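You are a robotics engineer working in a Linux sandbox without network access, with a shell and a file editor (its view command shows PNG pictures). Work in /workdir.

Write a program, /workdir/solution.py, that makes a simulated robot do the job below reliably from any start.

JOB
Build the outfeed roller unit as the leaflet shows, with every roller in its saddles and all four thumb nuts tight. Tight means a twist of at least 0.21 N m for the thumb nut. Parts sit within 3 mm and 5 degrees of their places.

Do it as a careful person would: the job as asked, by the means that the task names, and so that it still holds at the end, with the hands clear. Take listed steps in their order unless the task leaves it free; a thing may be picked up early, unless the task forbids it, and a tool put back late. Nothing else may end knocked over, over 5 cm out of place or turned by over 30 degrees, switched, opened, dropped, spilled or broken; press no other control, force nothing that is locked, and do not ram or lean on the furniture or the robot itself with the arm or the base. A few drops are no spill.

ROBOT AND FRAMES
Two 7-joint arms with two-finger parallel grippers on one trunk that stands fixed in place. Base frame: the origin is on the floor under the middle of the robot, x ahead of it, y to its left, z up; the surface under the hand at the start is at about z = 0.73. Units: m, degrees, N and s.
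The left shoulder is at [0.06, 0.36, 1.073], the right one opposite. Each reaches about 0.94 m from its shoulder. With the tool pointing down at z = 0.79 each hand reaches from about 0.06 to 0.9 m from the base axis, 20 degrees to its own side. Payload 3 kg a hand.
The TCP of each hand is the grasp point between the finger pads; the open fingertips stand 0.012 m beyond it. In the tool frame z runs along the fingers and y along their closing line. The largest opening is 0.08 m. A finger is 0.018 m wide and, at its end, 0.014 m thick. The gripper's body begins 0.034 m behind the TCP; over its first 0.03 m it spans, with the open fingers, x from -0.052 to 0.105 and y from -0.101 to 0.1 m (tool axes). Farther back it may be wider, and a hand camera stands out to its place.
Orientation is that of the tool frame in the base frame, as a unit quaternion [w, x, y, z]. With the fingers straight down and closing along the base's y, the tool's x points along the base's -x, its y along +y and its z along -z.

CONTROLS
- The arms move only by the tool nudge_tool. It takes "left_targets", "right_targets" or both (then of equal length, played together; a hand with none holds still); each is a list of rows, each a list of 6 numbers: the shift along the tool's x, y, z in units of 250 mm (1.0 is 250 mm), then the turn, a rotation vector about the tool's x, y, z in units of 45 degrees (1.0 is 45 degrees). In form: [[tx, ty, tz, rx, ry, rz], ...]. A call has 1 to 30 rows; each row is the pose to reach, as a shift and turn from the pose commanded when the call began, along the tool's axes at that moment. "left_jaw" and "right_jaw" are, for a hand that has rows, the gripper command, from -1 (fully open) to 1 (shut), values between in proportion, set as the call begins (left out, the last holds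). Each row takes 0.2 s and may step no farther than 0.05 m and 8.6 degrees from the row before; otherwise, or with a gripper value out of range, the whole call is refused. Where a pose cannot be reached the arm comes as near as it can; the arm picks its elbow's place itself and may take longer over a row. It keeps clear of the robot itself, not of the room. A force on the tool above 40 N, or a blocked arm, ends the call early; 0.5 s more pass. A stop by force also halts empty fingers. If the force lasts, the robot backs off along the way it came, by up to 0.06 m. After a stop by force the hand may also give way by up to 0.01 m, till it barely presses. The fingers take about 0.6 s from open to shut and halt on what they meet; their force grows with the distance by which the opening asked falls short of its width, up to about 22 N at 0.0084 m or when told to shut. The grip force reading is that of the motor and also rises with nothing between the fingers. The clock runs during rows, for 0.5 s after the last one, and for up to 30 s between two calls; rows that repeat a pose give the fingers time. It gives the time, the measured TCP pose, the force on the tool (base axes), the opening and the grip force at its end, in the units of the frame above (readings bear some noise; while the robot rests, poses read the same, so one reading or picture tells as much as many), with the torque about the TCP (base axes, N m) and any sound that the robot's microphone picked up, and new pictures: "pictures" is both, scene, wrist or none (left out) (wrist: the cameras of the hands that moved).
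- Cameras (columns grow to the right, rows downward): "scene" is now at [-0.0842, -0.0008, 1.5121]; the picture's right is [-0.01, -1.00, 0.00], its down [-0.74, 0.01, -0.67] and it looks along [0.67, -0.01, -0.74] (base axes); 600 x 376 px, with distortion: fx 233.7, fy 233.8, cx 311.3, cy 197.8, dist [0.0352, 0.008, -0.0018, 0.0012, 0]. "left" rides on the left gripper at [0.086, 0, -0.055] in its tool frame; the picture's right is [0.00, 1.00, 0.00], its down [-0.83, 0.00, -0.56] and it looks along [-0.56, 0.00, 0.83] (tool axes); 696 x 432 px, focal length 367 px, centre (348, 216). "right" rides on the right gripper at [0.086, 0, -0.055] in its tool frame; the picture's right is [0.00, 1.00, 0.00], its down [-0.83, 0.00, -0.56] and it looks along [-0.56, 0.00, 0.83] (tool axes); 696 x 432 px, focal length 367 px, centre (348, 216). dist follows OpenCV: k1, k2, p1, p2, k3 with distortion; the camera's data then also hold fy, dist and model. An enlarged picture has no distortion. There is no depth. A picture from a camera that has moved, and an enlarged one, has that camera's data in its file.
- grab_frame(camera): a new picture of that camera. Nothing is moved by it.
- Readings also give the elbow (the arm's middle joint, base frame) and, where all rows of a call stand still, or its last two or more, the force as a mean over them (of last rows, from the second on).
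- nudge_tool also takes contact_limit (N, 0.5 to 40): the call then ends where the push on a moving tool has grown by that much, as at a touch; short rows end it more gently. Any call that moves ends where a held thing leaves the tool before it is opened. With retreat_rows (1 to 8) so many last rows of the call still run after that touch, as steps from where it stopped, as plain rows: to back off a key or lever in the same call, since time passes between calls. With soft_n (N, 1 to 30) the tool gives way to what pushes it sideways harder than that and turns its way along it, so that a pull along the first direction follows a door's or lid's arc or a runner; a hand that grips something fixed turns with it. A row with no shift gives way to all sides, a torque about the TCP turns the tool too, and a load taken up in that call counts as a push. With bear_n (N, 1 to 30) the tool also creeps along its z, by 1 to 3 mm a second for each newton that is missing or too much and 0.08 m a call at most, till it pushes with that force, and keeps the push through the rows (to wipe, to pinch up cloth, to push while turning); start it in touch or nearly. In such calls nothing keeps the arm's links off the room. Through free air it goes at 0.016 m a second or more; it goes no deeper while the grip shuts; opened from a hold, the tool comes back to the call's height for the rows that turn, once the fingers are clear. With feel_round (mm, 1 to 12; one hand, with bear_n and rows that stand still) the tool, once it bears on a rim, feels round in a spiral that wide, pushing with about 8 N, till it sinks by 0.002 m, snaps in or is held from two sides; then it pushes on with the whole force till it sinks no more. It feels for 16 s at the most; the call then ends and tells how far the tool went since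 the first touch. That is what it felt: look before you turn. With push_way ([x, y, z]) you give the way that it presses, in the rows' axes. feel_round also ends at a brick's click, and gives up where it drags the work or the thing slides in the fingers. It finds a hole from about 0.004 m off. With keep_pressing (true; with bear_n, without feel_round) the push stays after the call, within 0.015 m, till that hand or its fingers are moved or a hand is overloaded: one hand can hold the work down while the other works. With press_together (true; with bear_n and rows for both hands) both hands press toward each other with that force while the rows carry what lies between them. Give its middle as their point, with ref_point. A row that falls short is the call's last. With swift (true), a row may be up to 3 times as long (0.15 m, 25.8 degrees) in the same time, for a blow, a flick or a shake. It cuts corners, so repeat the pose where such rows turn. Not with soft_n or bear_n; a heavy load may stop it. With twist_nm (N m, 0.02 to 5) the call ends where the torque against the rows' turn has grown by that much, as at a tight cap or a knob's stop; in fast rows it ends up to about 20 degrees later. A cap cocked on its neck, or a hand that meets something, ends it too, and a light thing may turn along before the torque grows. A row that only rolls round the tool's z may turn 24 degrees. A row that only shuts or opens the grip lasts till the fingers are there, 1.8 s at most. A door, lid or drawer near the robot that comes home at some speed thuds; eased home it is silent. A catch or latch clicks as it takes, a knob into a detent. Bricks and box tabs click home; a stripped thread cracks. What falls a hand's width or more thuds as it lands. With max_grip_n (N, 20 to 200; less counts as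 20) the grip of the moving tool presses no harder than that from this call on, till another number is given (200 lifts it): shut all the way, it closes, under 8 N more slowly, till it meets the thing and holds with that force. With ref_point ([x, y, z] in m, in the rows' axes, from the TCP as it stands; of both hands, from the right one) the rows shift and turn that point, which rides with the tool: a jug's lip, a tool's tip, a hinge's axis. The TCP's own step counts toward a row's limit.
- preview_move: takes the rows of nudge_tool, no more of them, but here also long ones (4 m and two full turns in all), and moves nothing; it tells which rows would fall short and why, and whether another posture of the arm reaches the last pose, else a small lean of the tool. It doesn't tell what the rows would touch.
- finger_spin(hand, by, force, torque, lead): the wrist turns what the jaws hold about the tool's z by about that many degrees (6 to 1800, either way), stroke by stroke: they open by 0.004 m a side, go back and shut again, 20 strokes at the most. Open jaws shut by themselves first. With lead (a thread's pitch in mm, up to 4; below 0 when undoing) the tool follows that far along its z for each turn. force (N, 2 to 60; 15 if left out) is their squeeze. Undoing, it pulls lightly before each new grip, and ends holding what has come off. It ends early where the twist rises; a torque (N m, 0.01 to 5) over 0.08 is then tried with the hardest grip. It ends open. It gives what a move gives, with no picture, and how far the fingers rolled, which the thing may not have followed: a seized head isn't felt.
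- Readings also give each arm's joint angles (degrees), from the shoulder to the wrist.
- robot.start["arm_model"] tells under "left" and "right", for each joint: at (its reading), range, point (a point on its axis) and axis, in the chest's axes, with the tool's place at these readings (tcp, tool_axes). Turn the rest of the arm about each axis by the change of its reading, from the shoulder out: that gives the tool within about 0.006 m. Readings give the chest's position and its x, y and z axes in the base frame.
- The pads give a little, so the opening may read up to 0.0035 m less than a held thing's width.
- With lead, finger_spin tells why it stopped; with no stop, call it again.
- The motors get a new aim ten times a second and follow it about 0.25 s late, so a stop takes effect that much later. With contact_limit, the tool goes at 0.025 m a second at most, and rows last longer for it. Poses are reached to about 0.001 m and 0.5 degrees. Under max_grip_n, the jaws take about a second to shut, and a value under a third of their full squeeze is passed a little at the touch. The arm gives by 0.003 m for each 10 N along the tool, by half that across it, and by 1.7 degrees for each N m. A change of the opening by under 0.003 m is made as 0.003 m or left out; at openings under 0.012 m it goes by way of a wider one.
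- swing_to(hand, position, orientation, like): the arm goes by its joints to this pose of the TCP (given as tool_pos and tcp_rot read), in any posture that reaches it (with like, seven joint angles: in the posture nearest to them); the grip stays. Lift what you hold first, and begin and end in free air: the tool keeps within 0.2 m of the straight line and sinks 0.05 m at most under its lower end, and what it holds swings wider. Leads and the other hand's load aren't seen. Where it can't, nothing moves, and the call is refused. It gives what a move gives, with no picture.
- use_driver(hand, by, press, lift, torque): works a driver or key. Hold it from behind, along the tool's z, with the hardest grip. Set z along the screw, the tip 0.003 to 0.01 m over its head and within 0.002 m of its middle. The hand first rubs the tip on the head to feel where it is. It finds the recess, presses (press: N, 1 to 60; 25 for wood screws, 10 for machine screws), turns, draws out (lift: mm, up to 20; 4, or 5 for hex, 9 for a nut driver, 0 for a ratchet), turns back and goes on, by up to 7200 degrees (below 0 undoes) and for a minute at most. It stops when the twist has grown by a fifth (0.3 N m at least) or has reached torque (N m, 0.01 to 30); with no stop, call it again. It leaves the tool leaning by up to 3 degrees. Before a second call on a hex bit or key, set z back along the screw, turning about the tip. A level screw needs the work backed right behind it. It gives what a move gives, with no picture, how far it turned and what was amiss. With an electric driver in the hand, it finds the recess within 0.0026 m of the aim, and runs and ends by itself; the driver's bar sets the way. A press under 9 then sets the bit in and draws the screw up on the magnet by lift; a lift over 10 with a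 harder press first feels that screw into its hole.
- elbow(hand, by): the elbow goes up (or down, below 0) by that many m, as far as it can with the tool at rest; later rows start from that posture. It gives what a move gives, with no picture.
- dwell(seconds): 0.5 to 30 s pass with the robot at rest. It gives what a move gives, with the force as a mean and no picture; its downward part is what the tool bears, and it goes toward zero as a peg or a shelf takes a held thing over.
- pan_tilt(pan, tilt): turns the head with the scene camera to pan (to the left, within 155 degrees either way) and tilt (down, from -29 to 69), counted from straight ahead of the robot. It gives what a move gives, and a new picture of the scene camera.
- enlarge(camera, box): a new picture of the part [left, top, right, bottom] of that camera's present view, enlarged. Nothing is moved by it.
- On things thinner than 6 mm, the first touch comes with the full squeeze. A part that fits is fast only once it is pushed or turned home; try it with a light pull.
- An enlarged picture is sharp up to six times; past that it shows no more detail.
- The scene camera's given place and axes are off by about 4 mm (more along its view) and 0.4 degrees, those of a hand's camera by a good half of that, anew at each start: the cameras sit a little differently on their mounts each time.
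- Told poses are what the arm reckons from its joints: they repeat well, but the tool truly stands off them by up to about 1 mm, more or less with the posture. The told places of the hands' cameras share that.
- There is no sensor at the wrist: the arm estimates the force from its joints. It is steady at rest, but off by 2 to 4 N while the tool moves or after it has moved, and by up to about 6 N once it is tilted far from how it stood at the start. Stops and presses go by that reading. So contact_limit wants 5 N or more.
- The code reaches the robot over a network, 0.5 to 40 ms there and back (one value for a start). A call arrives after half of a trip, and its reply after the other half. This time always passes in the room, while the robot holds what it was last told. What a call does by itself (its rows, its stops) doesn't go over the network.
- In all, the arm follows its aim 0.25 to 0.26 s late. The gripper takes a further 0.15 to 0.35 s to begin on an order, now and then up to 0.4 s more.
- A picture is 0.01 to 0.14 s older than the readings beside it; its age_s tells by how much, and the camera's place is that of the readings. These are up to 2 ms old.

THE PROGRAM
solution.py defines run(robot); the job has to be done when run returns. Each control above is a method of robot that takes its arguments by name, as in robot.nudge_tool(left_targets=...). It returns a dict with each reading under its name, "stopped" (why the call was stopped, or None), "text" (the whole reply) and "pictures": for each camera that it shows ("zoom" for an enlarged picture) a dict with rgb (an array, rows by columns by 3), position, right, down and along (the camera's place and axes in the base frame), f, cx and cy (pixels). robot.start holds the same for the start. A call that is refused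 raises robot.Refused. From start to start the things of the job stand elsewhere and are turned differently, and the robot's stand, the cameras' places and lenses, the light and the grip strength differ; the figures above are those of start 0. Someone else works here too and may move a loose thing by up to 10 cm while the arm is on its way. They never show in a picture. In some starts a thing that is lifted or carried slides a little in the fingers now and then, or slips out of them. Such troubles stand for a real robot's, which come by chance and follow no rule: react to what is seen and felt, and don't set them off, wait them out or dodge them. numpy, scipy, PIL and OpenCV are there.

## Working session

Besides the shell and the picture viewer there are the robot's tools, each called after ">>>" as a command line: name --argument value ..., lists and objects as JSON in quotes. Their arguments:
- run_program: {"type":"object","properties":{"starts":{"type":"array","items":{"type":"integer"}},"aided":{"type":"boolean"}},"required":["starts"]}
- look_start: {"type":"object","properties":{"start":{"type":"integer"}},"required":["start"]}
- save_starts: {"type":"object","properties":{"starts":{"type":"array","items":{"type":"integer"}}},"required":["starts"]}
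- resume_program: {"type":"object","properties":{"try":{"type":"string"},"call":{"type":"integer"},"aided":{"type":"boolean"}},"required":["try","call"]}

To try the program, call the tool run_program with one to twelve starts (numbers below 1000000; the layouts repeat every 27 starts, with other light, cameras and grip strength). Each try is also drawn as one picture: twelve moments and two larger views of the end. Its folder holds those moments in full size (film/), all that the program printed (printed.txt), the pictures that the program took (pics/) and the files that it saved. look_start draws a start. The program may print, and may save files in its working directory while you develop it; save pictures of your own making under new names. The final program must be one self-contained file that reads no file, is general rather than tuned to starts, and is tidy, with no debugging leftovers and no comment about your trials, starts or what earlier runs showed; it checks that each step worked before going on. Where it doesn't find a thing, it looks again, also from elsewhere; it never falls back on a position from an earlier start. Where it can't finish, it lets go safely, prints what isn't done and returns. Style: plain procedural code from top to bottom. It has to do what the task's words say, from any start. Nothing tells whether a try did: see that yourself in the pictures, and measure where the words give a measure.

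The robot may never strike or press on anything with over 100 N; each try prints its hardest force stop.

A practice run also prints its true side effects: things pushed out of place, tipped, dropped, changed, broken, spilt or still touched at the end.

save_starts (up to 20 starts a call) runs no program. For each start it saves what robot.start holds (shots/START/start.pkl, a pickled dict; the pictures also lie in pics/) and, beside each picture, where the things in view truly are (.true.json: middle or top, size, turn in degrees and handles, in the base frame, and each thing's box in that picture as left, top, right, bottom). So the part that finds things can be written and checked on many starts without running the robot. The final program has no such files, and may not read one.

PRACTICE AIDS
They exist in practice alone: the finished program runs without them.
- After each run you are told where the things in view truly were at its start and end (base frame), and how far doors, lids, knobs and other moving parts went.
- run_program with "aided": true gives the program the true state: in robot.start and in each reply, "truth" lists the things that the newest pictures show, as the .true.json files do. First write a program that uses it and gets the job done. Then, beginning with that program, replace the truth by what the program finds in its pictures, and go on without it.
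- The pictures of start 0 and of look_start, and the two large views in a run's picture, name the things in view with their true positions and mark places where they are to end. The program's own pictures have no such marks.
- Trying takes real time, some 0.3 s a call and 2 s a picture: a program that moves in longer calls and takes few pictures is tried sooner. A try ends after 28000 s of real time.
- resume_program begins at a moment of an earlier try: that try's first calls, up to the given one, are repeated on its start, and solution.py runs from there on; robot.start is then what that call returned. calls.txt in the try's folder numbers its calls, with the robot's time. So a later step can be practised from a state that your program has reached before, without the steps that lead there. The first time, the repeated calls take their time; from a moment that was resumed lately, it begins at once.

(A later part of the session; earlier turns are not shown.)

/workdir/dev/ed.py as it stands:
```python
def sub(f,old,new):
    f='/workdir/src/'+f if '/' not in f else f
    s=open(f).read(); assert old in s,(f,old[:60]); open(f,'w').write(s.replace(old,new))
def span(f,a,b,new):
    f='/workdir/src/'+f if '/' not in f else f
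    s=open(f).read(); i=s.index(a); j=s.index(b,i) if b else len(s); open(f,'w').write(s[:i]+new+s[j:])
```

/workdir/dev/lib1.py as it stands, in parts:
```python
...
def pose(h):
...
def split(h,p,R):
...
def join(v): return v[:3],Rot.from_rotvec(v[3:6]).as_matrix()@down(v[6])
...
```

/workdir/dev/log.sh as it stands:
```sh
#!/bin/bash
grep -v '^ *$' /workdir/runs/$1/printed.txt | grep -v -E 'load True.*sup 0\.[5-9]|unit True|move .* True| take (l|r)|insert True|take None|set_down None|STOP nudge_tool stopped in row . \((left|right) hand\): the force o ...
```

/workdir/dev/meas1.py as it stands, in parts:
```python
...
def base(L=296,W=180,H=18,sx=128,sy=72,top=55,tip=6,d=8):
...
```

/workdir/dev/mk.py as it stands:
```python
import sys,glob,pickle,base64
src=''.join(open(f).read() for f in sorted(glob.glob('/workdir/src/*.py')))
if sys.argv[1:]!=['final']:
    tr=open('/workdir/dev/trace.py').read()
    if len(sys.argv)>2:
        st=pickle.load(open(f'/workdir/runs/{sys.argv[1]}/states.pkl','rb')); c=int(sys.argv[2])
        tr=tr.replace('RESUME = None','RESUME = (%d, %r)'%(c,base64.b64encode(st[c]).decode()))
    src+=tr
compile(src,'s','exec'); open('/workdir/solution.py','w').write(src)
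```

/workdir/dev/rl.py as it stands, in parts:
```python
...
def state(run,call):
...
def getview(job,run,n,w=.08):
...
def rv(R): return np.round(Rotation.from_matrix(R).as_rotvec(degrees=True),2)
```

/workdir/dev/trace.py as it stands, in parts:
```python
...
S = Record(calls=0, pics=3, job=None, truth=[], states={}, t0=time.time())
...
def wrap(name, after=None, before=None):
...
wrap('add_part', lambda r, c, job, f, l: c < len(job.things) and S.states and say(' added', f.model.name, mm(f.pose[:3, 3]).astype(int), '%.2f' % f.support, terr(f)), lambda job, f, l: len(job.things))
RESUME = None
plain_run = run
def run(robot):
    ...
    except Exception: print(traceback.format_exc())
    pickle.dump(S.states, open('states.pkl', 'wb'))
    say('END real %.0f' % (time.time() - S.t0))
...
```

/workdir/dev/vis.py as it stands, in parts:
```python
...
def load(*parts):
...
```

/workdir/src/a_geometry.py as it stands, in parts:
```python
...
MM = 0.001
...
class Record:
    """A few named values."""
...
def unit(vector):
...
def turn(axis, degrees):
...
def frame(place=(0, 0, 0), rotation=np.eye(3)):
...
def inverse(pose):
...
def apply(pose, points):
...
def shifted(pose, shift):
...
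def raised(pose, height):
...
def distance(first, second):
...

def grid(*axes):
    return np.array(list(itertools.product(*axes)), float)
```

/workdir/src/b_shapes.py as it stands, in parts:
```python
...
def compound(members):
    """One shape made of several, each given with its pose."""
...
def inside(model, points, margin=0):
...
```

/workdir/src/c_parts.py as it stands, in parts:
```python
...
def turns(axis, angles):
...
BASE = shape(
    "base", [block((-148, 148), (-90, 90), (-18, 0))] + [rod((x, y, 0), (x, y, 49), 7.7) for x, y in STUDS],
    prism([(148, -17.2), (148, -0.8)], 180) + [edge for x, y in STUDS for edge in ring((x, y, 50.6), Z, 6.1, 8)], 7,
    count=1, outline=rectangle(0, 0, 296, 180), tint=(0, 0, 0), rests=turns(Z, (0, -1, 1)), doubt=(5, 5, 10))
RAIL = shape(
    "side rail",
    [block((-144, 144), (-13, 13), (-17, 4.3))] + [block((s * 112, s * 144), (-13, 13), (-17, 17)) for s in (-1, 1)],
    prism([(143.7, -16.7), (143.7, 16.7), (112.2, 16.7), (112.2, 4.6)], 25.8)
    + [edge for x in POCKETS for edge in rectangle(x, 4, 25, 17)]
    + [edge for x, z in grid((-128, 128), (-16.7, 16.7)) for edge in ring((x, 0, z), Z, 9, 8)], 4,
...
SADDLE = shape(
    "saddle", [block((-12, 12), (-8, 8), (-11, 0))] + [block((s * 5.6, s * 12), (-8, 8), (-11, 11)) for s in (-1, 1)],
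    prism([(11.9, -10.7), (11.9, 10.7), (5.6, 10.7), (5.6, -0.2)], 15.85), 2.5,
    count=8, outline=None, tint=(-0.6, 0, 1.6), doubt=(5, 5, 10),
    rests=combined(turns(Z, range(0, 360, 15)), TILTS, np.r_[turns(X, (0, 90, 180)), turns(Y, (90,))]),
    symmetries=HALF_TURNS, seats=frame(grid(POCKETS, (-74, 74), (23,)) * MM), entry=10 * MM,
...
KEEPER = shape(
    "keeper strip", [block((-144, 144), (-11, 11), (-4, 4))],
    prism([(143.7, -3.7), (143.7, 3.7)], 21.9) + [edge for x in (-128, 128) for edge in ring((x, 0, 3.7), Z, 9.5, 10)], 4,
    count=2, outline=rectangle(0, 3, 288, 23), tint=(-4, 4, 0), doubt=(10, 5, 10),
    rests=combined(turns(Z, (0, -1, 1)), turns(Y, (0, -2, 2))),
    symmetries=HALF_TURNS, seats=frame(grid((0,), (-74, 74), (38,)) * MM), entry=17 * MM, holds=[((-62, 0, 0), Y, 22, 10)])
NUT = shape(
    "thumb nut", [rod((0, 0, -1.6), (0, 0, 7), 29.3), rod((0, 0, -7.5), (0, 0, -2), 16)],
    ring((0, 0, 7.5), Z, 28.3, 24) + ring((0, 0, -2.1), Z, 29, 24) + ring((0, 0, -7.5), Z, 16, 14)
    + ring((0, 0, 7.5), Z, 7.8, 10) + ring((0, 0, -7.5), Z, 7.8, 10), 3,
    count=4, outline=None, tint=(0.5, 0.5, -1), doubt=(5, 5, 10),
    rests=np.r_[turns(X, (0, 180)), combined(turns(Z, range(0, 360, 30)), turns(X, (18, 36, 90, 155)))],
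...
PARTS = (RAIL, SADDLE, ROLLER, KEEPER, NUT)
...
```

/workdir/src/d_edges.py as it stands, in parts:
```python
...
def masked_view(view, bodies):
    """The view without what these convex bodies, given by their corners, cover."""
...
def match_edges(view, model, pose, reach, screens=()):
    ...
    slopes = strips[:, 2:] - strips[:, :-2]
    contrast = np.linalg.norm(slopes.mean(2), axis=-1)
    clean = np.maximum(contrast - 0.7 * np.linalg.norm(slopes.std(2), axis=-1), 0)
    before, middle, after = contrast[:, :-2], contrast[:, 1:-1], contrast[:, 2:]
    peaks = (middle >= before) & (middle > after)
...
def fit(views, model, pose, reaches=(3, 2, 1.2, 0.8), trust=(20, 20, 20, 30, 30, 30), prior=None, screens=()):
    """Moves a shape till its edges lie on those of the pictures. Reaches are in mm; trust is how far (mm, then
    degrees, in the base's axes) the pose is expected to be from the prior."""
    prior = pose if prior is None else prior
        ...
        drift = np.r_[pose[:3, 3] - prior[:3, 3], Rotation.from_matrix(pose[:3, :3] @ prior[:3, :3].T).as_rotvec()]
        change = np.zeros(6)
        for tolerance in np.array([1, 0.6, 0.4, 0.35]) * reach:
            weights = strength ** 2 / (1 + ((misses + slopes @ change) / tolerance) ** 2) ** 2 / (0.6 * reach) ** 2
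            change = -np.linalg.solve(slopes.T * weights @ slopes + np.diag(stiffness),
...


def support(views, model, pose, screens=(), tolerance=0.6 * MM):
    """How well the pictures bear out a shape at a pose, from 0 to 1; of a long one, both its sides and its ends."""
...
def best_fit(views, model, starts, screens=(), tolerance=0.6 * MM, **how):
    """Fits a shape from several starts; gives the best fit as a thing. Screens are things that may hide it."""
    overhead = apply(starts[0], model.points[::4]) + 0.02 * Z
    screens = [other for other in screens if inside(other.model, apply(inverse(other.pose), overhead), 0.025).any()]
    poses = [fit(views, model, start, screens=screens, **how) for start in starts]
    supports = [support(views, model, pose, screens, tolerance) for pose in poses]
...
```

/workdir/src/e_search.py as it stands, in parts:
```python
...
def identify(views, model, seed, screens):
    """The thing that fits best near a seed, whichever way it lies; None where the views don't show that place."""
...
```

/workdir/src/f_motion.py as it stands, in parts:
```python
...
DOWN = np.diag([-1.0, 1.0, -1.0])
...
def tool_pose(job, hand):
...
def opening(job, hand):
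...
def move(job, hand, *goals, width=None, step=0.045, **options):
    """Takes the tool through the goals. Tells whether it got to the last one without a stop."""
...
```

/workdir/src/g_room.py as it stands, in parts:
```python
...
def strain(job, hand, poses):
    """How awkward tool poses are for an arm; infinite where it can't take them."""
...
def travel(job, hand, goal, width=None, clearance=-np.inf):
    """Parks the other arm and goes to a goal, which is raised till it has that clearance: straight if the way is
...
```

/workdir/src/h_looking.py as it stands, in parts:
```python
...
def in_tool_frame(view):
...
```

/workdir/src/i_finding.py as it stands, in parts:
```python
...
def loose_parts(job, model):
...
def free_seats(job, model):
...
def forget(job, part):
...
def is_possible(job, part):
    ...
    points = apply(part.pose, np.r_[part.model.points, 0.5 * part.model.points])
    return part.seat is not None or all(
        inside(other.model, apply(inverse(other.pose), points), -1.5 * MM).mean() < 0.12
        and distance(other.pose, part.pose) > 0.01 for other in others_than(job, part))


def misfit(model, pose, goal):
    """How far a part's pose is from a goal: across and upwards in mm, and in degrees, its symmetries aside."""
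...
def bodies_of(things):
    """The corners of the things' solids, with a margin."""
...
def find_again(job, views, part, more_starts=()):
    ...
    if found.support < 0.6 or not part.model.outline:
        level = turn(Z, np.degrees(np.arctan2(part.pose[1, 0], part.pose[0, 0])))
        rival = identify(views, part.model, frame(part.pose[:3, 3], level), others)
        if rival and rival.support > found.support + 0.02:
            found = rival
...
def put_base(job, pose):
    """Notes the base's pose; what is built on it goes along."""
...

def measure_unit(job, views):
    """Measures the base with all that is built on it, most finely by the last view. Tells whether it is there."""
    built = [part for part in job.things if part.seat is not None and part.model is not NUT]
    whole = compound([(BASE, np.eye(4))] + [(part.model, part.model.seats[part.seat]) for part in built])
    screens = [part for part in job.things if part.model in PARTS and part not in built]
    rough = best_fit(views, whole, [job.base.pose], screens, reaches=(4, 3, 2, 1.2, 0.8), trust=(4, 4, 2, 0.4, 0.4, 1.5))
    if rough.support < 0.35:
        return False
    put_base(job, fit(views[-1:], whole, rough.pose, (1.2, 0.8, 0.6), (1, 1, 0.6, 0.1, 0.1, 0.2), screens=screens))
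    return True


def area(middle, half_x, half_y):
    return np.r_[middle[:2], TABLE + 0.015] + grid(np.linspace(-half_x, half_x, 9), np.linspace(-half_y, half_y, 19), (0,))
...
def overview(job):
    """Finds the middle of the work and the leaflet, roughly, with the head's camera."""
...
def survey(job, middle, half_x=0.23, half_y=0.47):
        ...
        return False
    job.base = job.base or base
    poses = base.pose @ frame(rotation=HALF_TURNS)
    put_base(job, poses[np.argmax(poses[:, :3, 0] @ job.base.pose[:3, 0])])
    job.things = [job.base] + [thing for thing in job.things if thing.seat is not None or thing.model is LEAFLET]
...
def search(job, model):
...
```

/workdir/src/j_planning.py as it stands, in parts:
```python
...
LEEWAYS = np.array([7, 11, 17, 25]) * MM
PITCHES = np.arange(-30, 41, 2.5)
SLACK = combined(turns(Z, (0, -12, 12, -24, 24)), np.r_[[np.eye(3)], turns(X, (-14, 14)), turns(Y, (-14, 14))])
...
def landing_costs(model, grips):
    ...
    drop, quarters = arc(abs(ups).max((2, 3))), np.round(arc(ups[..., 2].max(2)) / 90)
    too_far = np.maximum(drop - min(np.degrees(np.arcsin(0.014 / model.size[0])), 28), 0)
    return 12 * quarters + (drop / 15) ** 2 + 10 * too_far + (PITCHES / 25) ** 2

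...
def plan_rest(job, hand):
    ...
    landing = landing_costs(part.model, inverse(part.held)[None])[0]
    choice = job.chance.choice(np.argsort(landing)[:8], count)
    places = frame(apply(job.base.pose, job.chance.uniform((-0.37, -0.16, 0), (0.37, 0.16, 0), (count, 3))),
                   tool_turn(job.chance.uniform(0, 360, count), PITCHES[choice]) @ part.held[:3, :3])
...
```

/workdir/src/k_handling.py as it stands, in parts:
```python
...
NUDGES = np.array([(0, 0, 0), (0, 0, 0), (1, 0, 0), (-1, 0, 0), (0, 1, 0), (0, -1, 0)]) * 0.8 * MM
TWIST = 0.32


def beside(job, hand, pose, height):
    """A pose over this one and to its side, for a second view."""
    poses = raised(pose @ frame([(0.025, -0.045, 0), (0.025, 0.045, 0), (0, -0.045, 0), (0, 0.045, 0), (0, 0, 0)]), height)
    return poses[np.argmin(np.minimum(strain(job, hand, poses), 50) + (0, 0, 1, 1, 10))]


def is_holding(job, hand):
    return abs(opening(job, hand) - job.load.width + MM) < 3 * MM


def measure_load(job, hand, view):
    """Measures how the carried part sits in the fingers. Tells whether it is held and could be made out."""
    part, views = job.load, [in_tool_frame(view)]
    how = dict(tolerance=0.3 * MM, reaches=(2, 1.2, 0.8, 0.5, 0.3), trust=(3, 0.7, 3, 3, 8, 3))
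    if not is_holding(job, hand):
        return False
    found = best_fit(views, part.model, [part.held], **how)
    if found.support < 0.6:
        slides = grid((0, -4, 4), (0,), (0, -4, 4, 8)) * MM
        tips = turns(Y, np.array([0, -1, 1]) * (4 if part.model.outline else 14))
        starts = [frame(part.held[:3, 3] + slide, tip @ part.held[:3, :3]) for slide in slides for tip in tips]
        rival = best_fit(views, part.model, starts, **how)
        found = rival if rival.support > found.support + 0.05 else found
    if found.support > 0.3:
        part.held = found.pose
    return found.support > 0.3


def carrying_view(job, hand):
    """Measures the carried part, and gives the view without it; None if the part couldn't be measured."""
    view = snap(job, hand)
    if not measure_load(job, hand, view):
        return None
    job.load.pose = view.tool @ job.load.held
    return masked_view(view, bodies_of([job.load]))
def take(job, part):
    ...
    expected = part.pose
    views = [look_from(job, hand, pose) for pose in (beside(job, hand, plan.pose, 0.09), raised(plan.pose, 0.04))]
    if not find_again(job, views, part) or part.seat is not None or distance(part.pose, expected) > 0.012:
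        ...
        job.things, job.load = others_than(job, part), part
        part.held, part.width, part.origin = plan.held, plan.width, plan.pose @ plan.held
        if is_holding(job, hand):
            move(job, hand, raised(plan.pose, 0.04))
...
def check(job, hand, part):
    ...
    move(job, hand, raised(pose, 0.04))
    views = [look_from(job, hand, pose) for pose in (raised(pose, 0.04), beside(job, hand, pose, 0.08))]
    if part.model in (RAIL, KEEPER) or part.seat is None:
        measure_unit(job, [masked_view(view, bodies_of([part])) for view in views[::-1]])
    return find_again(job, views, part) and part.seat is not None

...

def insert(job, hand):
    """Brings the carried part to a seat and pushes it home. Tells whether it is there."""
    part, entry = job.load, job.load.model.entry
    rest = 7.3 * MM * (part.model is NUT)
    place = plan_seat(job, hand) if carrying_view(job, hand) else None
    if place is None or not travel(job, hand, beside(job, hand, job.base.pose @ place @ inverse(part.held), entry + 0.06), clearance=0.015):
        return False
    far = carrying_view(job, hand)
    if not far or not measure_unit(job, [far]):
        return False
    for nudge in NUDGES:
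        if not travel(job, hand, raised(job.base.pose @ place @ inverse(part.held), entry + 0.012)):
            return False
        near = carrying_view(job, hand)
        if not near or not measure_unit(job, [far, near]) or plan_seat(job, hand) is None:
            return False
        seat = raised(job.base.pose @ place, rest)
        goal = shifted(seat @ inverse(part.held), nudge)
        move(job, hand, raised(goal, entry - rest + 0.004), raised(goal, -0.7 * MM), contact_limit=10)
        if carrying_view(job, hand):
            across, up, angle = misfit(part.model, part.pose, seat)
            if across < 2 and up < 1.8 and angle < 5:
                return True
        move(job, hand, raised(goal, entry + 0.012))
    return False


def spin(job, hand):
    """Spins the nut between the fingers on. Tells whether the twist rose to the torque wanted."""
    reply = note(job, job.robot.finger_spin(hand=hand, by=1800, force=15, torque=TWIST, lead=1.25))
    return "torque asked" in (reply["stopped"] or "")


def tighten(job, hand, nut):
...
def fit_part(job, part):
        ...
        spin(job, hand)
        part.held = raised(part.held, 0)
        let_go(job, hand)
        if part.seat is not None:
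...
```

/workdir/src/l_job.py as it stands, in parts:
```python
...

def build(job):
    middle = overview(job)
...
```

```bash
cd /workdir; cat > /tmp/e.py <<'E'
from ed import *
# unbiased edge position
sub('d_edges.py','''    contrast = np.linalg.norm(slopes.mean(2), axis=-1)
    clean = np.maximum(contrast - 0.7 * np.linalg.norm(slopes.std(2), axis=-1), 0)
''','''    clean = np.maximum(np.linalg.norm(slopes.mean(2), axis=-1) - 0.7 * np.linalg.norm(slopes.std(2), axis=-1), 0)
    light = np.exp(strips).mean(2)
    contrast = np.linalg.norm(light[:, 2:] - light[:, :-2], axis=-1)
''')
sub('d_edges.py','''    degrees, in the base's axes) the pose is expected to be from the prior."""''','''    degrees, in the base's axes) the pose is expected to be from the prior. Neighbouring edge points err alike, so a
    view counts as a dozen of them at most."""''')
sub('d_edges.py','''        change = np.zeros(6)
''','''        change, worth = np.zeros(6), strength ** 2 / max(np.sum(strength ** 2) / (12 * len(views)), 1) / (0.5 * reach) ** 2
''')
sub('d_edges.py','weights = strength ** 2 / (1 + ((misses + slopes @ change) / tolerance) ** 2) ** 2 / (0.6 * reach) ** 2','weights = worth / (1 + ((misses + slopes @ change) / tolerance) ** 2) ** 2')
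sub('d_edges.py','''    overhead = apply(starts[0], model.points[::4]) + 0.02 * Z
    screens = [other for other in screens if inside(other.model, apply(inverse(other.pose), overhead), 0.025).any()]
''','''    points = apply(starts[0], model.points[::4])
    screens = [other for other in screens if inside(other.model, apply(inverse(other.pose), points), 0.025).any()]
''')
sub('a_geometry.py','''def grid(''','''def levelled(pose):
    return frame(pose[:3, 3], turn(Z, np.degrees(np.arctan2(pose[1, 0], pose[0, 0]))))


def grid(''')
sub('i_finding.py','''        level = turn(Z, np.degrees(np.arctan2(part.pose[1, 0], part.pose[0, 0])))
        rival = identify(views, part.model, frame(part.pose[:3, 3], level), others)
''','''        rival = identify(views, part.model, levelled(part.pose), others)
''')
span('i_finding.py','def measure_unit','def area','''def measure_unit(job, views):
    """Measures the base with all that is built on it. Tells whether it is there."""
    built = [part for part in job.things if part.seat is not None and part.model is not NUT]
    whole = compound([(BASE, np.eye(4))] + [(part.model, part.model.seats[part.seat]) for part in built])
    screens = [part for part in job.things if part.model in PARTS and part not in built]
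    found = best_fit(views, whole, [levelled(job.base.pose)], screens, reaches=(4, 3, 2, 1.2, 0.8, 0.7),
                     trust=(3, 3, 1, 0.1, 0.1, 0.6))
    if found.support > 0.35:
        put_base(job, found.pose)
    return found.support > 0.35


''')
sub('j_planning.py','''    choice = job.chance.choice(np.argsort(landing)[:8], count)
''','''    choice = job.chance.choice(np.flatnonzero(landing < landing.min() + 5), count)
''')
sub('j_planning.py','PITCHES = np.arange(-30, 41, 2.5)','PITCHES = np.arange(-30, 41, 1.5)')
sub('j_planning.py','''    too_far = np.maximum(drop - min(np.degrees(np.arcsin(0.014 / model.size[0])), 28), 0)
    return 12 * quarters + (drop / 15) ** 2 + 10 * too_far + (PITCHES / 25) ** 2''','''    too_far = np.maximum(drop - min(np.degrees(np.arcsin(0.008 / model.size[0])) + 5 * (not model.outline), 28), 0)
    return 12 * quarters + (drop / 15) ** 2 + 10 * too_far + (PITCHES / 25) ** 2''')
span('k_handling.py','NUDGES','def carrying_view','''TWIST = 0.32


def beside(job, hand, pose, height, model):
    """A pose over this one, to its side and towards the end of a long part, for a second view."""
    ahead = 0.02 + model.size[0] / 4
    poses = raised(pose @ frame([(ahead, -0.045, 0), (ahead, 0.045, 0), (0, -0.045, 0), (0, 0.045, 0), (0, 0, 0)]), height)
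    return poses[np.argmin(np.minimum(strain(job, hand, poses), 50) + (0, 0, 5, 5, 20))]


def is_holding(job, hand):
    return abs(opening(job, hand) - job.load.width + MM) < 3 * MM


def measure_load(job, hand, view):
    """Measures how the carried part sits in the fingers: as it was gripped, unless it has clearly slid since.
    Tells whether it is held and could be made out."""
    if not is_holding(job, hand):
        return False
    part, views = job.load, [in_tool_frame(view)]
    screens = [Record(model=thing.model, pose=inverse(view.tool) @ thing.pose) for thing in job.things]
    how = dict(screens=screens, tolerance=0.3 * MM, reaches=(2, 1.2, 0.8, 0.5, 0.4), prior=part.gripped)
    found = best_fit(views, part.model, [part.held], trust=(0.4, 0.2, 0.4, 0.3, 1, 0.15), **how)
    moved = distance(found.pose, part.gripped) > 2 * MM
    if found.support < 0.6 or moved:
        slides = grid((0, -4, 4), (0,), (0, -4, 4, 8)) * MM
        tips = turns(Y, np.array([0, -1, 1]) * (4 if part.model.outline else 14))
        starts = [frame(part.held[:3, 3] + slide, tip @ part.held[:3, :3]) for slide in slides for tip in tips]
        slid = best_fit(views, part.model, starts, trust=(4, 0.2, 6, 0.3, 15, 0.15), **how)
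        if slid.support > max(found.support + (-0.02 if moved else 0.12), 0.45):
            found, part.gripped = slid, slid.pose
    if found.support > 0.3:
        part.held = found.pose
    return found.support > 0.3


''')
sub('k_handling.py','beside(job, hand, plan.pose, 0.09)','beside(job, hand, plan.pose, 0.09, part.model)')
sub('k_handling.py','beside(job, hand, pose, 0.08)','beside(job, hand, pose, 0.08, part.model)')
sub('k_handling.py','''        part.held, part.width, part.origin = plan.held, plan.width, plan.pose @ plan.held
''','''        part.held = part.gripped = shifted(plan.held, (inverse(tool_pose(job, hand)) @ plan.pose)[:3, 3] * (1, 0, 1))
        part.width, part.origin = plan.width, plan.pose @ plan.held
''')
span('k_handling.py','def insert','def spin','''def insert(job, hand):
    """Brings the carried part to a seat and pushes it home, if need be a little to either side. Tells whether it is there."""
    part, model = job.load, job.load.model
    rest = 7.3 * MM * (model is NUT)
    place = plan_seat(job, hand) if carrying_view(job, hand) else None
    if place is None:
        return False
    lookout = beside(job, hand, job.base.pose @ place @ inverse(part.held), model.entry + 0.06, model)
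    far = carrying_view(job, hand) if travel(job, hand, lookout, clearance=0.015) else None
    if not far:
        return False
    measure_unit(job, [far])
    for nudge in (0, 0, 1, -1):
        over = raised(job.base.pose @ place @ inverse(part.held), model.entry + 0.012)
        near = carrying_view(job, hand) if travel(job, hand, over) else None
        if not near or plan_seat(job, hand) is None:
            return False
        job.base.seen = measure_unit(job, [far, near])
        if not job.base.seen:
            return False
        seat = raised(job.base.pose @ place, rest)
        aside = frame(rotation=turn(Z, 0.4 * nudge)) if model in (RAIL, KEEPER) else frame(nudge * MM * X)
        goal = seat @ inverse(part.held) @ aside
        move(job, hand, raised(goal, model.entry - rest + 0.004), raised(goal, -0.7 * MM), contact_limit=10)
        if carrying_view(job, hand):
            across, up, angle = misfit(model, part.pose, seat)
            if across < 2.5 and up < 2.2 and angle < 6:
                return True
        move(job, hand, raised(goal, model.entry + 0.012))
    return False


''')
sub('k_handling.py',"        part.held = raised(part.held, 0)\n","")
sub('k_handling.py','''    if part.model in (RAIL, KEEPER) or part.seat is None:
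        measure_unit(job, [masked_view(view, bodies_of([part])) for view in views[::-1]])
''','''    if distance(pose, job.base.pose) < 0.16:
        measure_unit(job, [masked_view(view, bodies_of([part])) for view in views])
''')
sub('/workdir/dev/trace.py','RESUME = None','''S.log = []
def tag(v, c, job, h): v.n = S.pics
wrap('snap', tag)
def pv(v): return {**vars(v), 'levels': None, 'open': cv2.imencode('.png', v.open)[1]}
def pt(ts): return [{**vars(t), 'model': t.model.name} for t in ts]
wrap('measure_unit', before=lambda job, vs: S.log.append(('unit', [pv(v) for v in vs], pt(job.things), S.truth, job.load and job.load.model.name, job.hand)))
wrap('measure_load', before=lambda job, h, v: S.log.append(('load', [pv(v)], pt(job.things), S.truth, pt([job.load])[0], h)))
wrap('find_again', before=lambda job, vs, part, *a: S.log.append(('again', [pv(v) for v in vs], pt(job.things), S.truth, job.things.index(part), job.hand)))
RESUME = None''')
sub('/workdir/dev/trace.py',"pickle.dump(S.states, open('states.pkl', 'wb'))","pickle.dump(S.states, open('states.pkl', 'wb')); pickle.dump(S.log, open('log.pkl', 'wb'))")
E
./py /tmp/e.py; cat > /tmp/q.py <<'E'
from rl import *
import re
for run in ('011_start0','011_start8'):
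    L=open(f'/workdir/runs/{run}/printed.txt').read().splitlines(); E=[]
    for i,l in enumerate(L):
        m=re.match(r'\[\d+ c(\d+) p(\d+)\]  grip (\w+) c\S+ w16\+\d+ lean [012] held \[(.*)\]',l)
        if not m: continue
        c,p,h,held=int(m[1]),int(m[2]),m[3],np.array(m[4].split(),float)*MM
        job=state(run,c); held=frame(held,DOWN); row=[]
        for n in (p+1,p+2,p+3):
            v=in_tool_frame(getview(job,run,n,15.6*MM))
            f=fit([v],SADDLE,held,(2,1.2,.8,.5,.4),(4,.2,6,.3,15,.15)); ray=unit(held[:3,3]-v.eye); d=(f-held)[:3,3]
            row.append('%.1f/%.1f/%.1f s%.2f'%(d@ray*1e3,d@np.cross(Y,ray)*1e3,rv(f[:3,:3]@DOWN)[1],support([v],SADDLE,f,(),.0003)))
        print(run[4:],h,p,' | '.join(row))
E
./py /tmp/q.py
```

```text
start0 right 113 0.3/-0.4/0.4 s0.66 | 0.8/-0.4/0.7 s0.76 | 0.9/-0.4/0.8 s0.71
start0 right 121 0.2/-0.1/0.1 s0.79 | -0.0/-0.0/0.1 s0.66 | -0.0/-0.1/0.2 s0.71
start0 right 136 -0.3/0.1/1.3 s0.77 | 0.4/0.1/-0.3 s0.75 | 0.2/0.2/-0.2 s0.77
start0 right 151 -0.9/-0.7/-0.2 s0.76 | 0.5/-0.7/-0.3 s0.67 | -0.4/-0.7/-0.7 s0.74
start0 right 159 0.5/-0.1/0.9 s0.73 | 0.2/-0.2/0.3 s0.72 | 0.0/-0.2/0.4 s0.70
start0 left 188 1.1/0.2/7.1 s0.56 | 3.7/-1.0/2.3 s0.53 | -0.5/-1.5/-1.7 s0.78
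start8 right 128 0.6/-0.5/0.7 s0.66 | 0.9/-0.6/-0.0 s0.62 | -0.6/-0.4/0.4 s0.70
start8 right 149 -0.1/-0.2/0.7 s0.65 | -0.2/-0.2/0.1 s0.71 | -0.3/-0.1/0.2 s0.73
start8 right 182 0.2/-0.8/0.2 s0.53 | 0.3/-0.8/0.1 s0.62 | -1.6/-1.0/-1.7 s0.72
start8 left 191 2.1/0.2/0.3 s0.85 | 1.2/0.1/0.2 s0.67 | 0.8/0.0/-0.4 s0.79
start8 right 202 -0.2/0.2/0.5 s0.66 | 0.9/0.2/0.5 s0.57 | -0.2/0.3/0.6 s0.75
start8 right 216 -0.9/-0.4/0.6 s0.61 | -0.2/-0.4/0.5 s0.63 | -0.2/-0.3/1.2 s0.66
start8 left 227 -0.4/1.1/0.2 s0.69 | -0.2/1.1/-0.1 s0.73 | -3.0/0.7/-2.7 s0.73
start8 left 245 0.2/-0.4/0.9 s0.69 | 0.8/-0.3/1.0 s0.64 | -0.2/-0.5/-0.3 s0.72
start8 left 254 -0.5/0.5/1.0 s0.62 | 0.1/0.6/-2.0 s0.71 | -0.7/0.6/-1.9 s0.73
```

```bash
cd /workdir; cat > /tmp/e.py <<'E'
from ed import *
span('l_job.py','def build','def run','''def fit_all(job, model):
    """Seats all parts of a kind, taking those first that gave the least trouble. Tells whether that worked."""
    searches = 0
    for _ in range(10 + 5 * model.count):
        if not free_seats(job, model):
            break
        if not job.base.seen and not survey(job, job.base.pose[:3, 3]):
            break
        if all(part.tries >= 4 for part in loose_parts(job, model)):
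            if searches == 3 + model.count // 2:
                break
            searches += 1
            for part in loose_parts(job, model):
                forget(job, part)
            search(job, model)
        if loose_parts(job, model):
            fit_part(job, min(loose_parts(job, model), key=lambda part: part.tries // 2))
    return not free_seats(job, model)


def build(job):
    middle = overview(job)
    if survey(job, middle) or survey(job, middle, 0.33, 0.6):
        for model in PARTS:
            if not fit_all(job, model):
                break


''')
sub('i_finding.py','''    job.base = job.base or base
''','''    job.base = job.base or base
    job.base.seen = True
''')
sub('i_finding.py','''    return part.seat is not None or all(
''','''    return part.seat is not None or points[:, 2].min() > job.floor - 4 * MM and all(
''')
E
./py /tmp/e.py; python3 dev/mk.py
```

```text
(no output)
```

>>> run_program --starts '[0,1,8,2]' --aided true

```text
start 0: the program ran to its end; ended at 1389 s after 665 calls; force stops 0; side effects: none; picture: runs/012_start0/film.png
truly, at the start (base frame, m): side rail middle [0.531, 0.06, 0.756], turned -90.0 degrees; keeper strip middle [0.66, -0.252, 0.753], turned 0.0 degrees; side rail middle [0.805, 0.06, 0.756], turned -90.0 degrees; keeper strip middle [0.66, -0.307, 0.753], turned 0.0 degrees; nylon saddle middle [0.462, -0.239, 0.741], turned 62.0 degrees; nylon saddle middle [0.502, -0.153, 0.75], turned -85.0 degrees; nylon saddle middle [0.486, 0.129, 0.75], turned 84.0 degrees; nylon saddle middle [0.692, -0.355, 0.741], turned -169.0 degrees; nylon saddle middle [0.482, -0.04, 0.75], turned 102.0 degrees; nylon saddle middle [0.854, 0.052, 0.741], turned 93.0 degrees; nylon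 saddle middle [0.766, -0.179, 0.75], turned 81.0 degrees; nylon saddle middle [0.599, -0.181, 0.75], turned 25.0 degrees; steel roller middle [0.535, 0.341, 0.759], turned 0.0 degrees; steel roller middle [0.605, 0.341, 0.759], turned 0.0 degrees; steel roller middle [0.675, 0.341, 0.759], turned 0.0 degrees; steel roller middle [0.83, 0.37, 0.757], turned -77.0 degrees
truly, at the end (base frame, m): side rail middle [0.592, 0.058, 0.774], turned -90.0 degrees; keeper strip middle [0.74, 0.058, 0.795], turned 90.0 degrees; side rail middle [0.741, 0.06, 0.774], turned -90.0 degrees; keeper strip middle [0.593, 0.058, 0.795], turned 90.0 degrees; nylon saddle middle [0.742, 0.028, 0.78], turned 90.0 degrees; nylon saddle middle [0.741, 0.152, 0.78], turned -90.0 degrees; nylon saddle middle [0.741, 0.09, 0.78], turned 90.0 degrees; nylon saddle middle [0.742, -0.034, 0.78], turned 90.0 degrees; steel roller middle [0.666, 0.089, 0.785], turned 90.0 degrees; steel roller middle [0.666, 0.028, 0.785], turned 91.0 degrees; steel roller middle [0.666, -0.035, 0.785], turned 91.0 degrees; steel roller middle [0.666, 0.151, 0.785], turned -89.0 degrees; thumb nut middle [0.592, 0.186, 0.807], turned 46.0 degrees; thumb nut middle [0.74, 0.187, 0.807], turned -143.0 degrees; thumb nut middle [0.741, -0.069, 0.807], turned -44.0 degrees; thumb nut middle [0.593, -0.07, 0.807], turned -34.0 degrees

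start 1: the program ran to its end; ended at 946 s after 644 calls; force stops 9, the hardest at 64 N; side effects: or saddle3 on the floor; picture: runs/012_start1/film.png
truly, at the start (base frame, m): side rail middle [0.431, 0.06, 0.756], turned -90.0 degrees; keeper strip middle [0.56, -0.252, 0.753], turned 0.0 degrees; side rail middle [0.705, 0.06, 0.756], turned -90.0 degrees; keeper strip middle [0.56, -0.307, 0.753], turned 0.0 degrees; nylon saddle middle [0.433, -0.116, 0.75], turned 122.0 degrees; nylon saddle middle [0.357, -0.138, 0.738], turned 133.0 degrees; nylon saddle middle [0.735, -0.242, 0.75], turned -149.0 degrees; nylon saddle middle [0.351, -0.015, 0.742], turned 92.0 degrees; nylon saddle middle [0.425, -0.19, 0.75], turned -13.0 degrees; nylon saddle middle [0.599, -0.212, 0.75], turned 87.0 degrees; nylon saddle middle [0.571, -0.133, 0.75], turned -93.0 degrees; nylon saddle middle [0.767, 0.058, 0.738], turned 73.0 degrees; steel roller middle [0.435, 0.341, 0.759], turned 0.0 degrees; steel roller middle [0.505, 0.341, 0.759], turned 0.0 degrees; steel roller middle [0.575, 0.341, 0.759], turned 0.0 degrees; steel roller middle [0.708, 0.331, 0.757], turned 24.0 degrees
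truly, at the end (base frame, m): side rail middle [0.49, 0.046, 0.774], turned -89.0 degrees; keeper strip middle [0.56, -0.252, 0.753], turned 0.0 degrees; side rail middle [0.638, 0.05, 0.774], turned -89.0 degrees; keeper strip middle [0.56, -0.307, 0.753], turned 0.0 degrees; nylon saddle middle [0.639, 0.018, 0.78], turned -89.0 degrees; nylon saddle middle [0.433, -0.044, 0.75], turned 93.0 degrees; nylon saddle middle [0.638, 0.081, 0.78], turned -89.0 degrees; nylon saddle middle [0.489, 0.077, 0.78], turned 91.0 degrees; nylon saddle middle [0.488, 0.139, 0.78], turned 91.0 degrees; nylon saddle middle [0.49, 0.015, 0.78], turned -89.0 degrees; nylon saddle middle [0.574, 0.106, 0.768], turned -176.0 degrees; steel roller middle [0.435, 0.341, 0.759], turned 0.0 degrees; steel roller middle [0.505, 0.341, 0.759], turned 0.0 degrees; steel roller middle [0.575, 0.341, 0.759], turned 0.0 degrees; steel roller middle [0.708, 0.331, 0.757], turned 24.0 degrees; thumb nut middle [0.632, -0.133, 0.746], turned -90.0 degrees

start 8: the program ran to its end; ended at 1040 s after 716 calls; force stops 3, the hardest at 58 N; side effects: none; picture: runs/012_start8/film.png
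truly, at the start (base frame, m): side rail middle [0.481, -0.04, 0.756], turned -90.0 degrees; keeper strip middle [0.61, -0.352, 0.753], turned 0.0 degrees; side rail middle [0.755, -0.04, 0.756], turned -90.0 degrees; keeper strip middle [0.61, -0.407, 0.753], turned 0.0 degrees; nylon saddle middle [0.415, -0.244, 0.741], turned -75.0 degrees; nylon saddle middle [0.504, -0.269, 0.75], turned 160.0 degrees; nylon saddle middle [0.464, -0.218, 0.75], turned -119.0 degrees; nylon saddle middle [0.617, -0.303, 0.75], turned -159.0 degrees; nylon saddle middle [0.674, -0.463, 0.742], turned 82.0 degrees; nylon saddle middle [0.433, -0.001, 0.75], turned 101.0 degrees; nylon saddle middle [0.708, -0.224, 0.75], turned -179.0 degrees; nylon saddle middle [0.659, -0.224, 0.75], turned -61.0 degrees; steel roller middle [0.485, 0.241, 0.759], turned 0.0 degrees; steel roller middle [0.555, 0.241, 0.759], turned 0.0 degrees; steel roller middle [0.625, 0.241, 0.759], turned 0.0 degrees; steel roller middle [0.695, 0.241, 0.759], turned 0.0 degrees
truly, at the end (base frame, m): side rail middle [0.544, -0.04, 0.774], turned -90.0 degrees; keeper strip middle [0.544, -0.041, 0.795], turned 90.0 degrees; side rail middle [0.692, -0.041, 0.774], turned -90.0 degrees; keeper strip middle [0.692, -0.039, 0.795], turned 90.0 degrees; nylon saddle middle [0.691, -0.134, 0.78], turned -90.0 degrees; nylon saddle middle [0.692, -0.009, 0.78], turned -90.0 degrees; steel roller middle [0.617, -0.071, 0.785], turned -90.0 degrees; steel roller middle [0.617, -0.134, 0.785], turned -90.0 degrees; steel roller middle [0.618, -0.009, 0.785], turned -90.0 degrees; steel roller middle [0.619, 0.054, 0.785], turned 90.0 degrees; thumb nut middle [0.805, -0.216, 0.739], turned 78.0 degrees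; thumb nut middle [0.801, -0.297, 0.739], turned -15.0 degrees; thumb nut middle [0.544, -0.168, 0.811], turned -85.0 degrees; thumb nut middle [0.512, -0.253, 0.746], turned 24.0 degrees; roller bed middle [0.618, -0.04, 0.773], turned -90.0 degrees; roller parts board middle [0.61, -0.04, 0.745], turned -90.0 degrees

start 2: the program ran to its end; ended at 522 s after 312 calls; force stops 0; side effects: none; picture: runs/012_start2/film.png
truly, at the start (base frame, m): side rail middle [0.581, 0.06, 0.756], turned -90.0 degrees; keeper strip middle [0.71, -0.252, 0.753], turned 0.0 degrees; side rail middle [0.855, 0.06, 0.756], turned -90.0 degrees; keeper strip middle [0.71, -0.307, 0.753], turned 0.0 degrees; nylon saddle middle [0.517, 0.103, 0.745], turned 23.0 degrees; nylon saddle middle [0.521, -0.296, 0.746], turned 135.0 degrees; nylon saddle middle [0.888, -0.229, 0.75], turned 128.0 degrees; nylon saddle middle [0.536, 0.003, 0.75], turned -112.0 degrees; nylon saddle middle [0.518, -0.111, 0.745], turned 0.0 degrees; nylon saddle middle [0.675, -0.158, 0.75], turned -172.0 degrees; nylon saddle middle [0.501, -0.047, 0.738], turned -100.0 degrees; nylon saddle middle [0.913, -0.178, 0.738], turned 72.0 degrees; steel roller middle [0.585, 0.341, 0.759], turned 0.0 degrees; steel roller middle [0.655, 0.341, 0.759], turned 0.0 degrees; steel roller middle [0.725, 0.341, 0.759], turned 0.0 degrees; steel roller middle [0.83, 0.326, 0.757], turned -169.0 degrees
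truly, at the end (base frame, m): side rail middle [0.643, 0.061, 0.774], turned -90.0 degrees; keeper strip middle [0.71, -0.252, 0.753], turned 0.0 degrees; side rail middle [0.855, 0.06, 0.756], turned -90.0 degrees; keeper strip middle [0.71, -0.307, 0.753], turned 0.0 degrees; nylon saddle middle [0.517, 0.103, 0.745], turned 23.0 degrees; nylon saddle middle [0.521, -0.296, 0.746], turned 135.0 degrees; nylon saddle middle [0.888, -0.229, 0.75], turned 128.0 degrees; nylon saddle middle [0.536, 0.003, 0.75], turned -112.0 degrees; nylon saddle middle [0.518, -0.111, 0.745], turned 0.0 degrees; nylon saddle middle [0.675, -0.158, 0.75], turned -172.0 degrees; nylon saddle middle [0.501, -0.047, 0.738], turned -100.0 degrees; nylon saddle middle [0.913, -0.178, 0.738], turned 72.0 degrees; steel roller middle [0.585, 0.341, 0.759], turned 0.0 degrees; steel roller middle [0.655, 0.341, 0.759], turned 0.0 degrees; steel roller middle [0.725, 0.341, 0.759], turned 0.0 degrees; steel roller middle [0.83, 0.326, 0.757], turned -169.0 degrees
```

```bash
cd /workdir; dev/log.sh 012_start0 | sed -n '/thumb nut try/,$p' | grep -v 'found True seat None sup 0.[678]' | head -48; echo; dev/log.sh 012_start2 | grep -v 'found True seat None sup 0.[678]'| head -30
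```

```text
[561 c476 p212] == thumb nut try 0 at [ 711 -191 746] up [0. 0.1 1. ] real 470
[565 c480 p214] grip right c2.6 w29+25 lean 3 held [ 0. -0. 10.]
[578 c492 p218] spin 1070.0 7
[645 c498 p220] found True seat 0 sup 0.76 moved [-0.5 -0.2 -0.9] 
[650 c501 p220] spin 990.0 7
[716 c506 p222] found True seat 0 sup 0.75 moved [ 0.4 -0.9 -4.2] 
[722 c509 p222] STOP finger_spin the twist at the wrist rose to the torque asked for
[722 c509 p222] spin 94.0 4
[749 c514 p224] found True seat 0 sup 0.76 moved [-0.3 0.7 0.5] 
[749 c514 p224] tighten None
[749 c514 p224] == thumb nut try 0 at [460 9 737] up [-0. 0. 1.] real 601
[756 c518 p226] grip right c2.5 w29+25 lean 1 held [ 0. -0. 10.]
[769 c530 p230] spin 1030.0 7
[835 c536 p232] found True seat 3 sup 0.76 moved [ 0.1 -0.3 1.5] 
[839 c539 p232] spin 980.0 6
[904 c544 p234] found True seat 3 sup 0.75 moved [ 1. -0.1 -3.4] 
[909 c547 p234] STOP finger_spin the twist at the wrist rose to the torque asked for
[909 c547 p234] spin 309.0 6
[958 c552 p236] found True seat 3 sup 0.76 moved [ 0.1 0.2 -0.8] 
[958 c552 p236] tighten None
[958 c552 p236] == thumb nut try 0 at [ 856 -124 737] up [ 0. -0. 1.] real 767
[963 c556 p238] grip right c11.7 w29+25 lean 22 held [ 0. -0. 10.]
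[969 c561 p239] insert False
[975 c563 p239] move right False err [-0.3 -0.7 1.6] [-0. -0. 0.1] goal [ 626 -140 754] lean 12
[979 c569 p241] == thumb nut try 0 at [ 625 -349 741] up [-0. 0.6 0.8] real 780
[987 c573 p243] grip right c5.5 w29+25 lean 39 held [ 0. -0. 10.]
[990 c575 p243] move right False err [0.5 0.5 1.3] [-0. -0.1 0.1] goal [ 625 -356 747] lean 39
[1005 c584 p246] move right False err [-0.2 0.2 1.4] [-0.1 -0. -0.1] goal [594 -69 823] lean 0
[1005 c586 p247] spin 1170.0 7
[1074 c592 p249] found True seat 1 sup 0.73 moved [0.2 0.8 1.5] 
[1079 c595 p249] spin 1000.0 7
[1144 c600 p251] found True seat 1 sup 0.75 moved [-0.3 0. -3.1] 
[1150 c603 p251] STOP finger_spin the twist at the wrist rose to the torque asked for
[1150 c603 p251] spin 52.0 2
[1169 c608 p253] found True seat 1 sup 0.76 moved [-0.2 0.8 -1. ] 
[1169 c608 p253] tighten None
[1169 c608 p253] == thumb nut try 1 at [ 626 -140 746] up [-0. -0. 1.] real 926
[1176 c612 p255] grip right c9.9 w29+25 lean 6 held [ 0. -0. 10.]
[1182 c617 p256] insert False
[1187 c619 p256] move right False err [-0.5 0.3 0.8] [-0.2 -0. -0. ] goal [ 567 -170 754] lean 3
[1192 c625 p258] == thumb nut try 2 at [ 566 -170 746] up [-0.1 0. 1. ] real 940
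[1201 c630 p260] grip left c3.2 w29+25 lean 2 held [ 0. -0. 10.]
[1216 c642 p264] spin 1050.0 7
[1283 c648 p266] found True seat 2 sup 0.76 moved [ 1.6 -2. 0.7] 
[1291 c651 p266] spin 1130.0 7
[1358 c656 p268] found True seat 2 sup 0.74 moved [ 0.7 0.2 -4. ] 
[1367 c659 p268] STOP finger_spin the twist at the wrist rose to the torque asked for
[1367 c659 p268] spin 53.0 2

[56 c68 p57] survey True [('sid', [64, 56]), ('sad',
[56 c68 p57] == side rail try 0 at [853 60 756] up [-0. 0. 1.] real 185
[56 c68 p57] grip None
[56 c68 p57] == side rail try 1 at [853 60 756] up [-0. 0. 1.] real 185
[56 c68 p57] grip None
[56 c68 p57] == side rail try 0 at [579 59 756] up [-0. -0. 1.] real 186
[91 c72 p59] grip left c2.2 w26+25 lean 0 held [-0. -0. 2.]
[109 c89 p65] found True seat 1 sup 0.51 moved [-0.6 -0.1 0.6] terr [-1. -0.7 0.5]
[109 c89 p65] == side rail try 2 at [853 60 756] up [-0. 0. 1.] real 213
[109 c89 p65] grip None
[109 c89 p65] == side rail try 3 at [853 60 756] up [-0. 0. 1.] real 213
[109 c89 p65] grip None
[154 c108 p73] added side rail [852 122 756] 0.49 terr -
[154 c108 p73] search None
[154 c108 p73] == side rail try 0 at [852 122 756] up [-0. 0. 1.] real 246
[154 c108 p73] grip None
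[154 c108 p73] == side rail try 1 at [852 122 756] up [-0. 0. 1.] real 246
[154 c108 p73] grip None
[154 c108 p73] == side rail try 2 at [852 122 756] up [-0. 0. 1.] real 246
[154 c108 p73] grip None
[154 c108 p73] == side rail try 3 at [852 122 756] up [-0. 0. 1.] real 246
[154 c108 p73] grip None
[216 c127 p80] added side rail [853 60 756] 0.62 terr [-1.2 0.8 0.9]
[216 c127 p80] search None
[216 c127 p80] == side rail try 0 at [853 60 756] up [ 0. -0. 1.] real 280
[216 c127 p80] grip None
[216 c127 p80] == side rail try 1 at [853 60 756] up [ 0. -0. 1.] real 280
[216 c127 p80] grip None
[216 c127 p80] == side rail try 2 at [853 60 756] up [ 0. -0. 1.] real 280
[216 c127 p80] grip None
```

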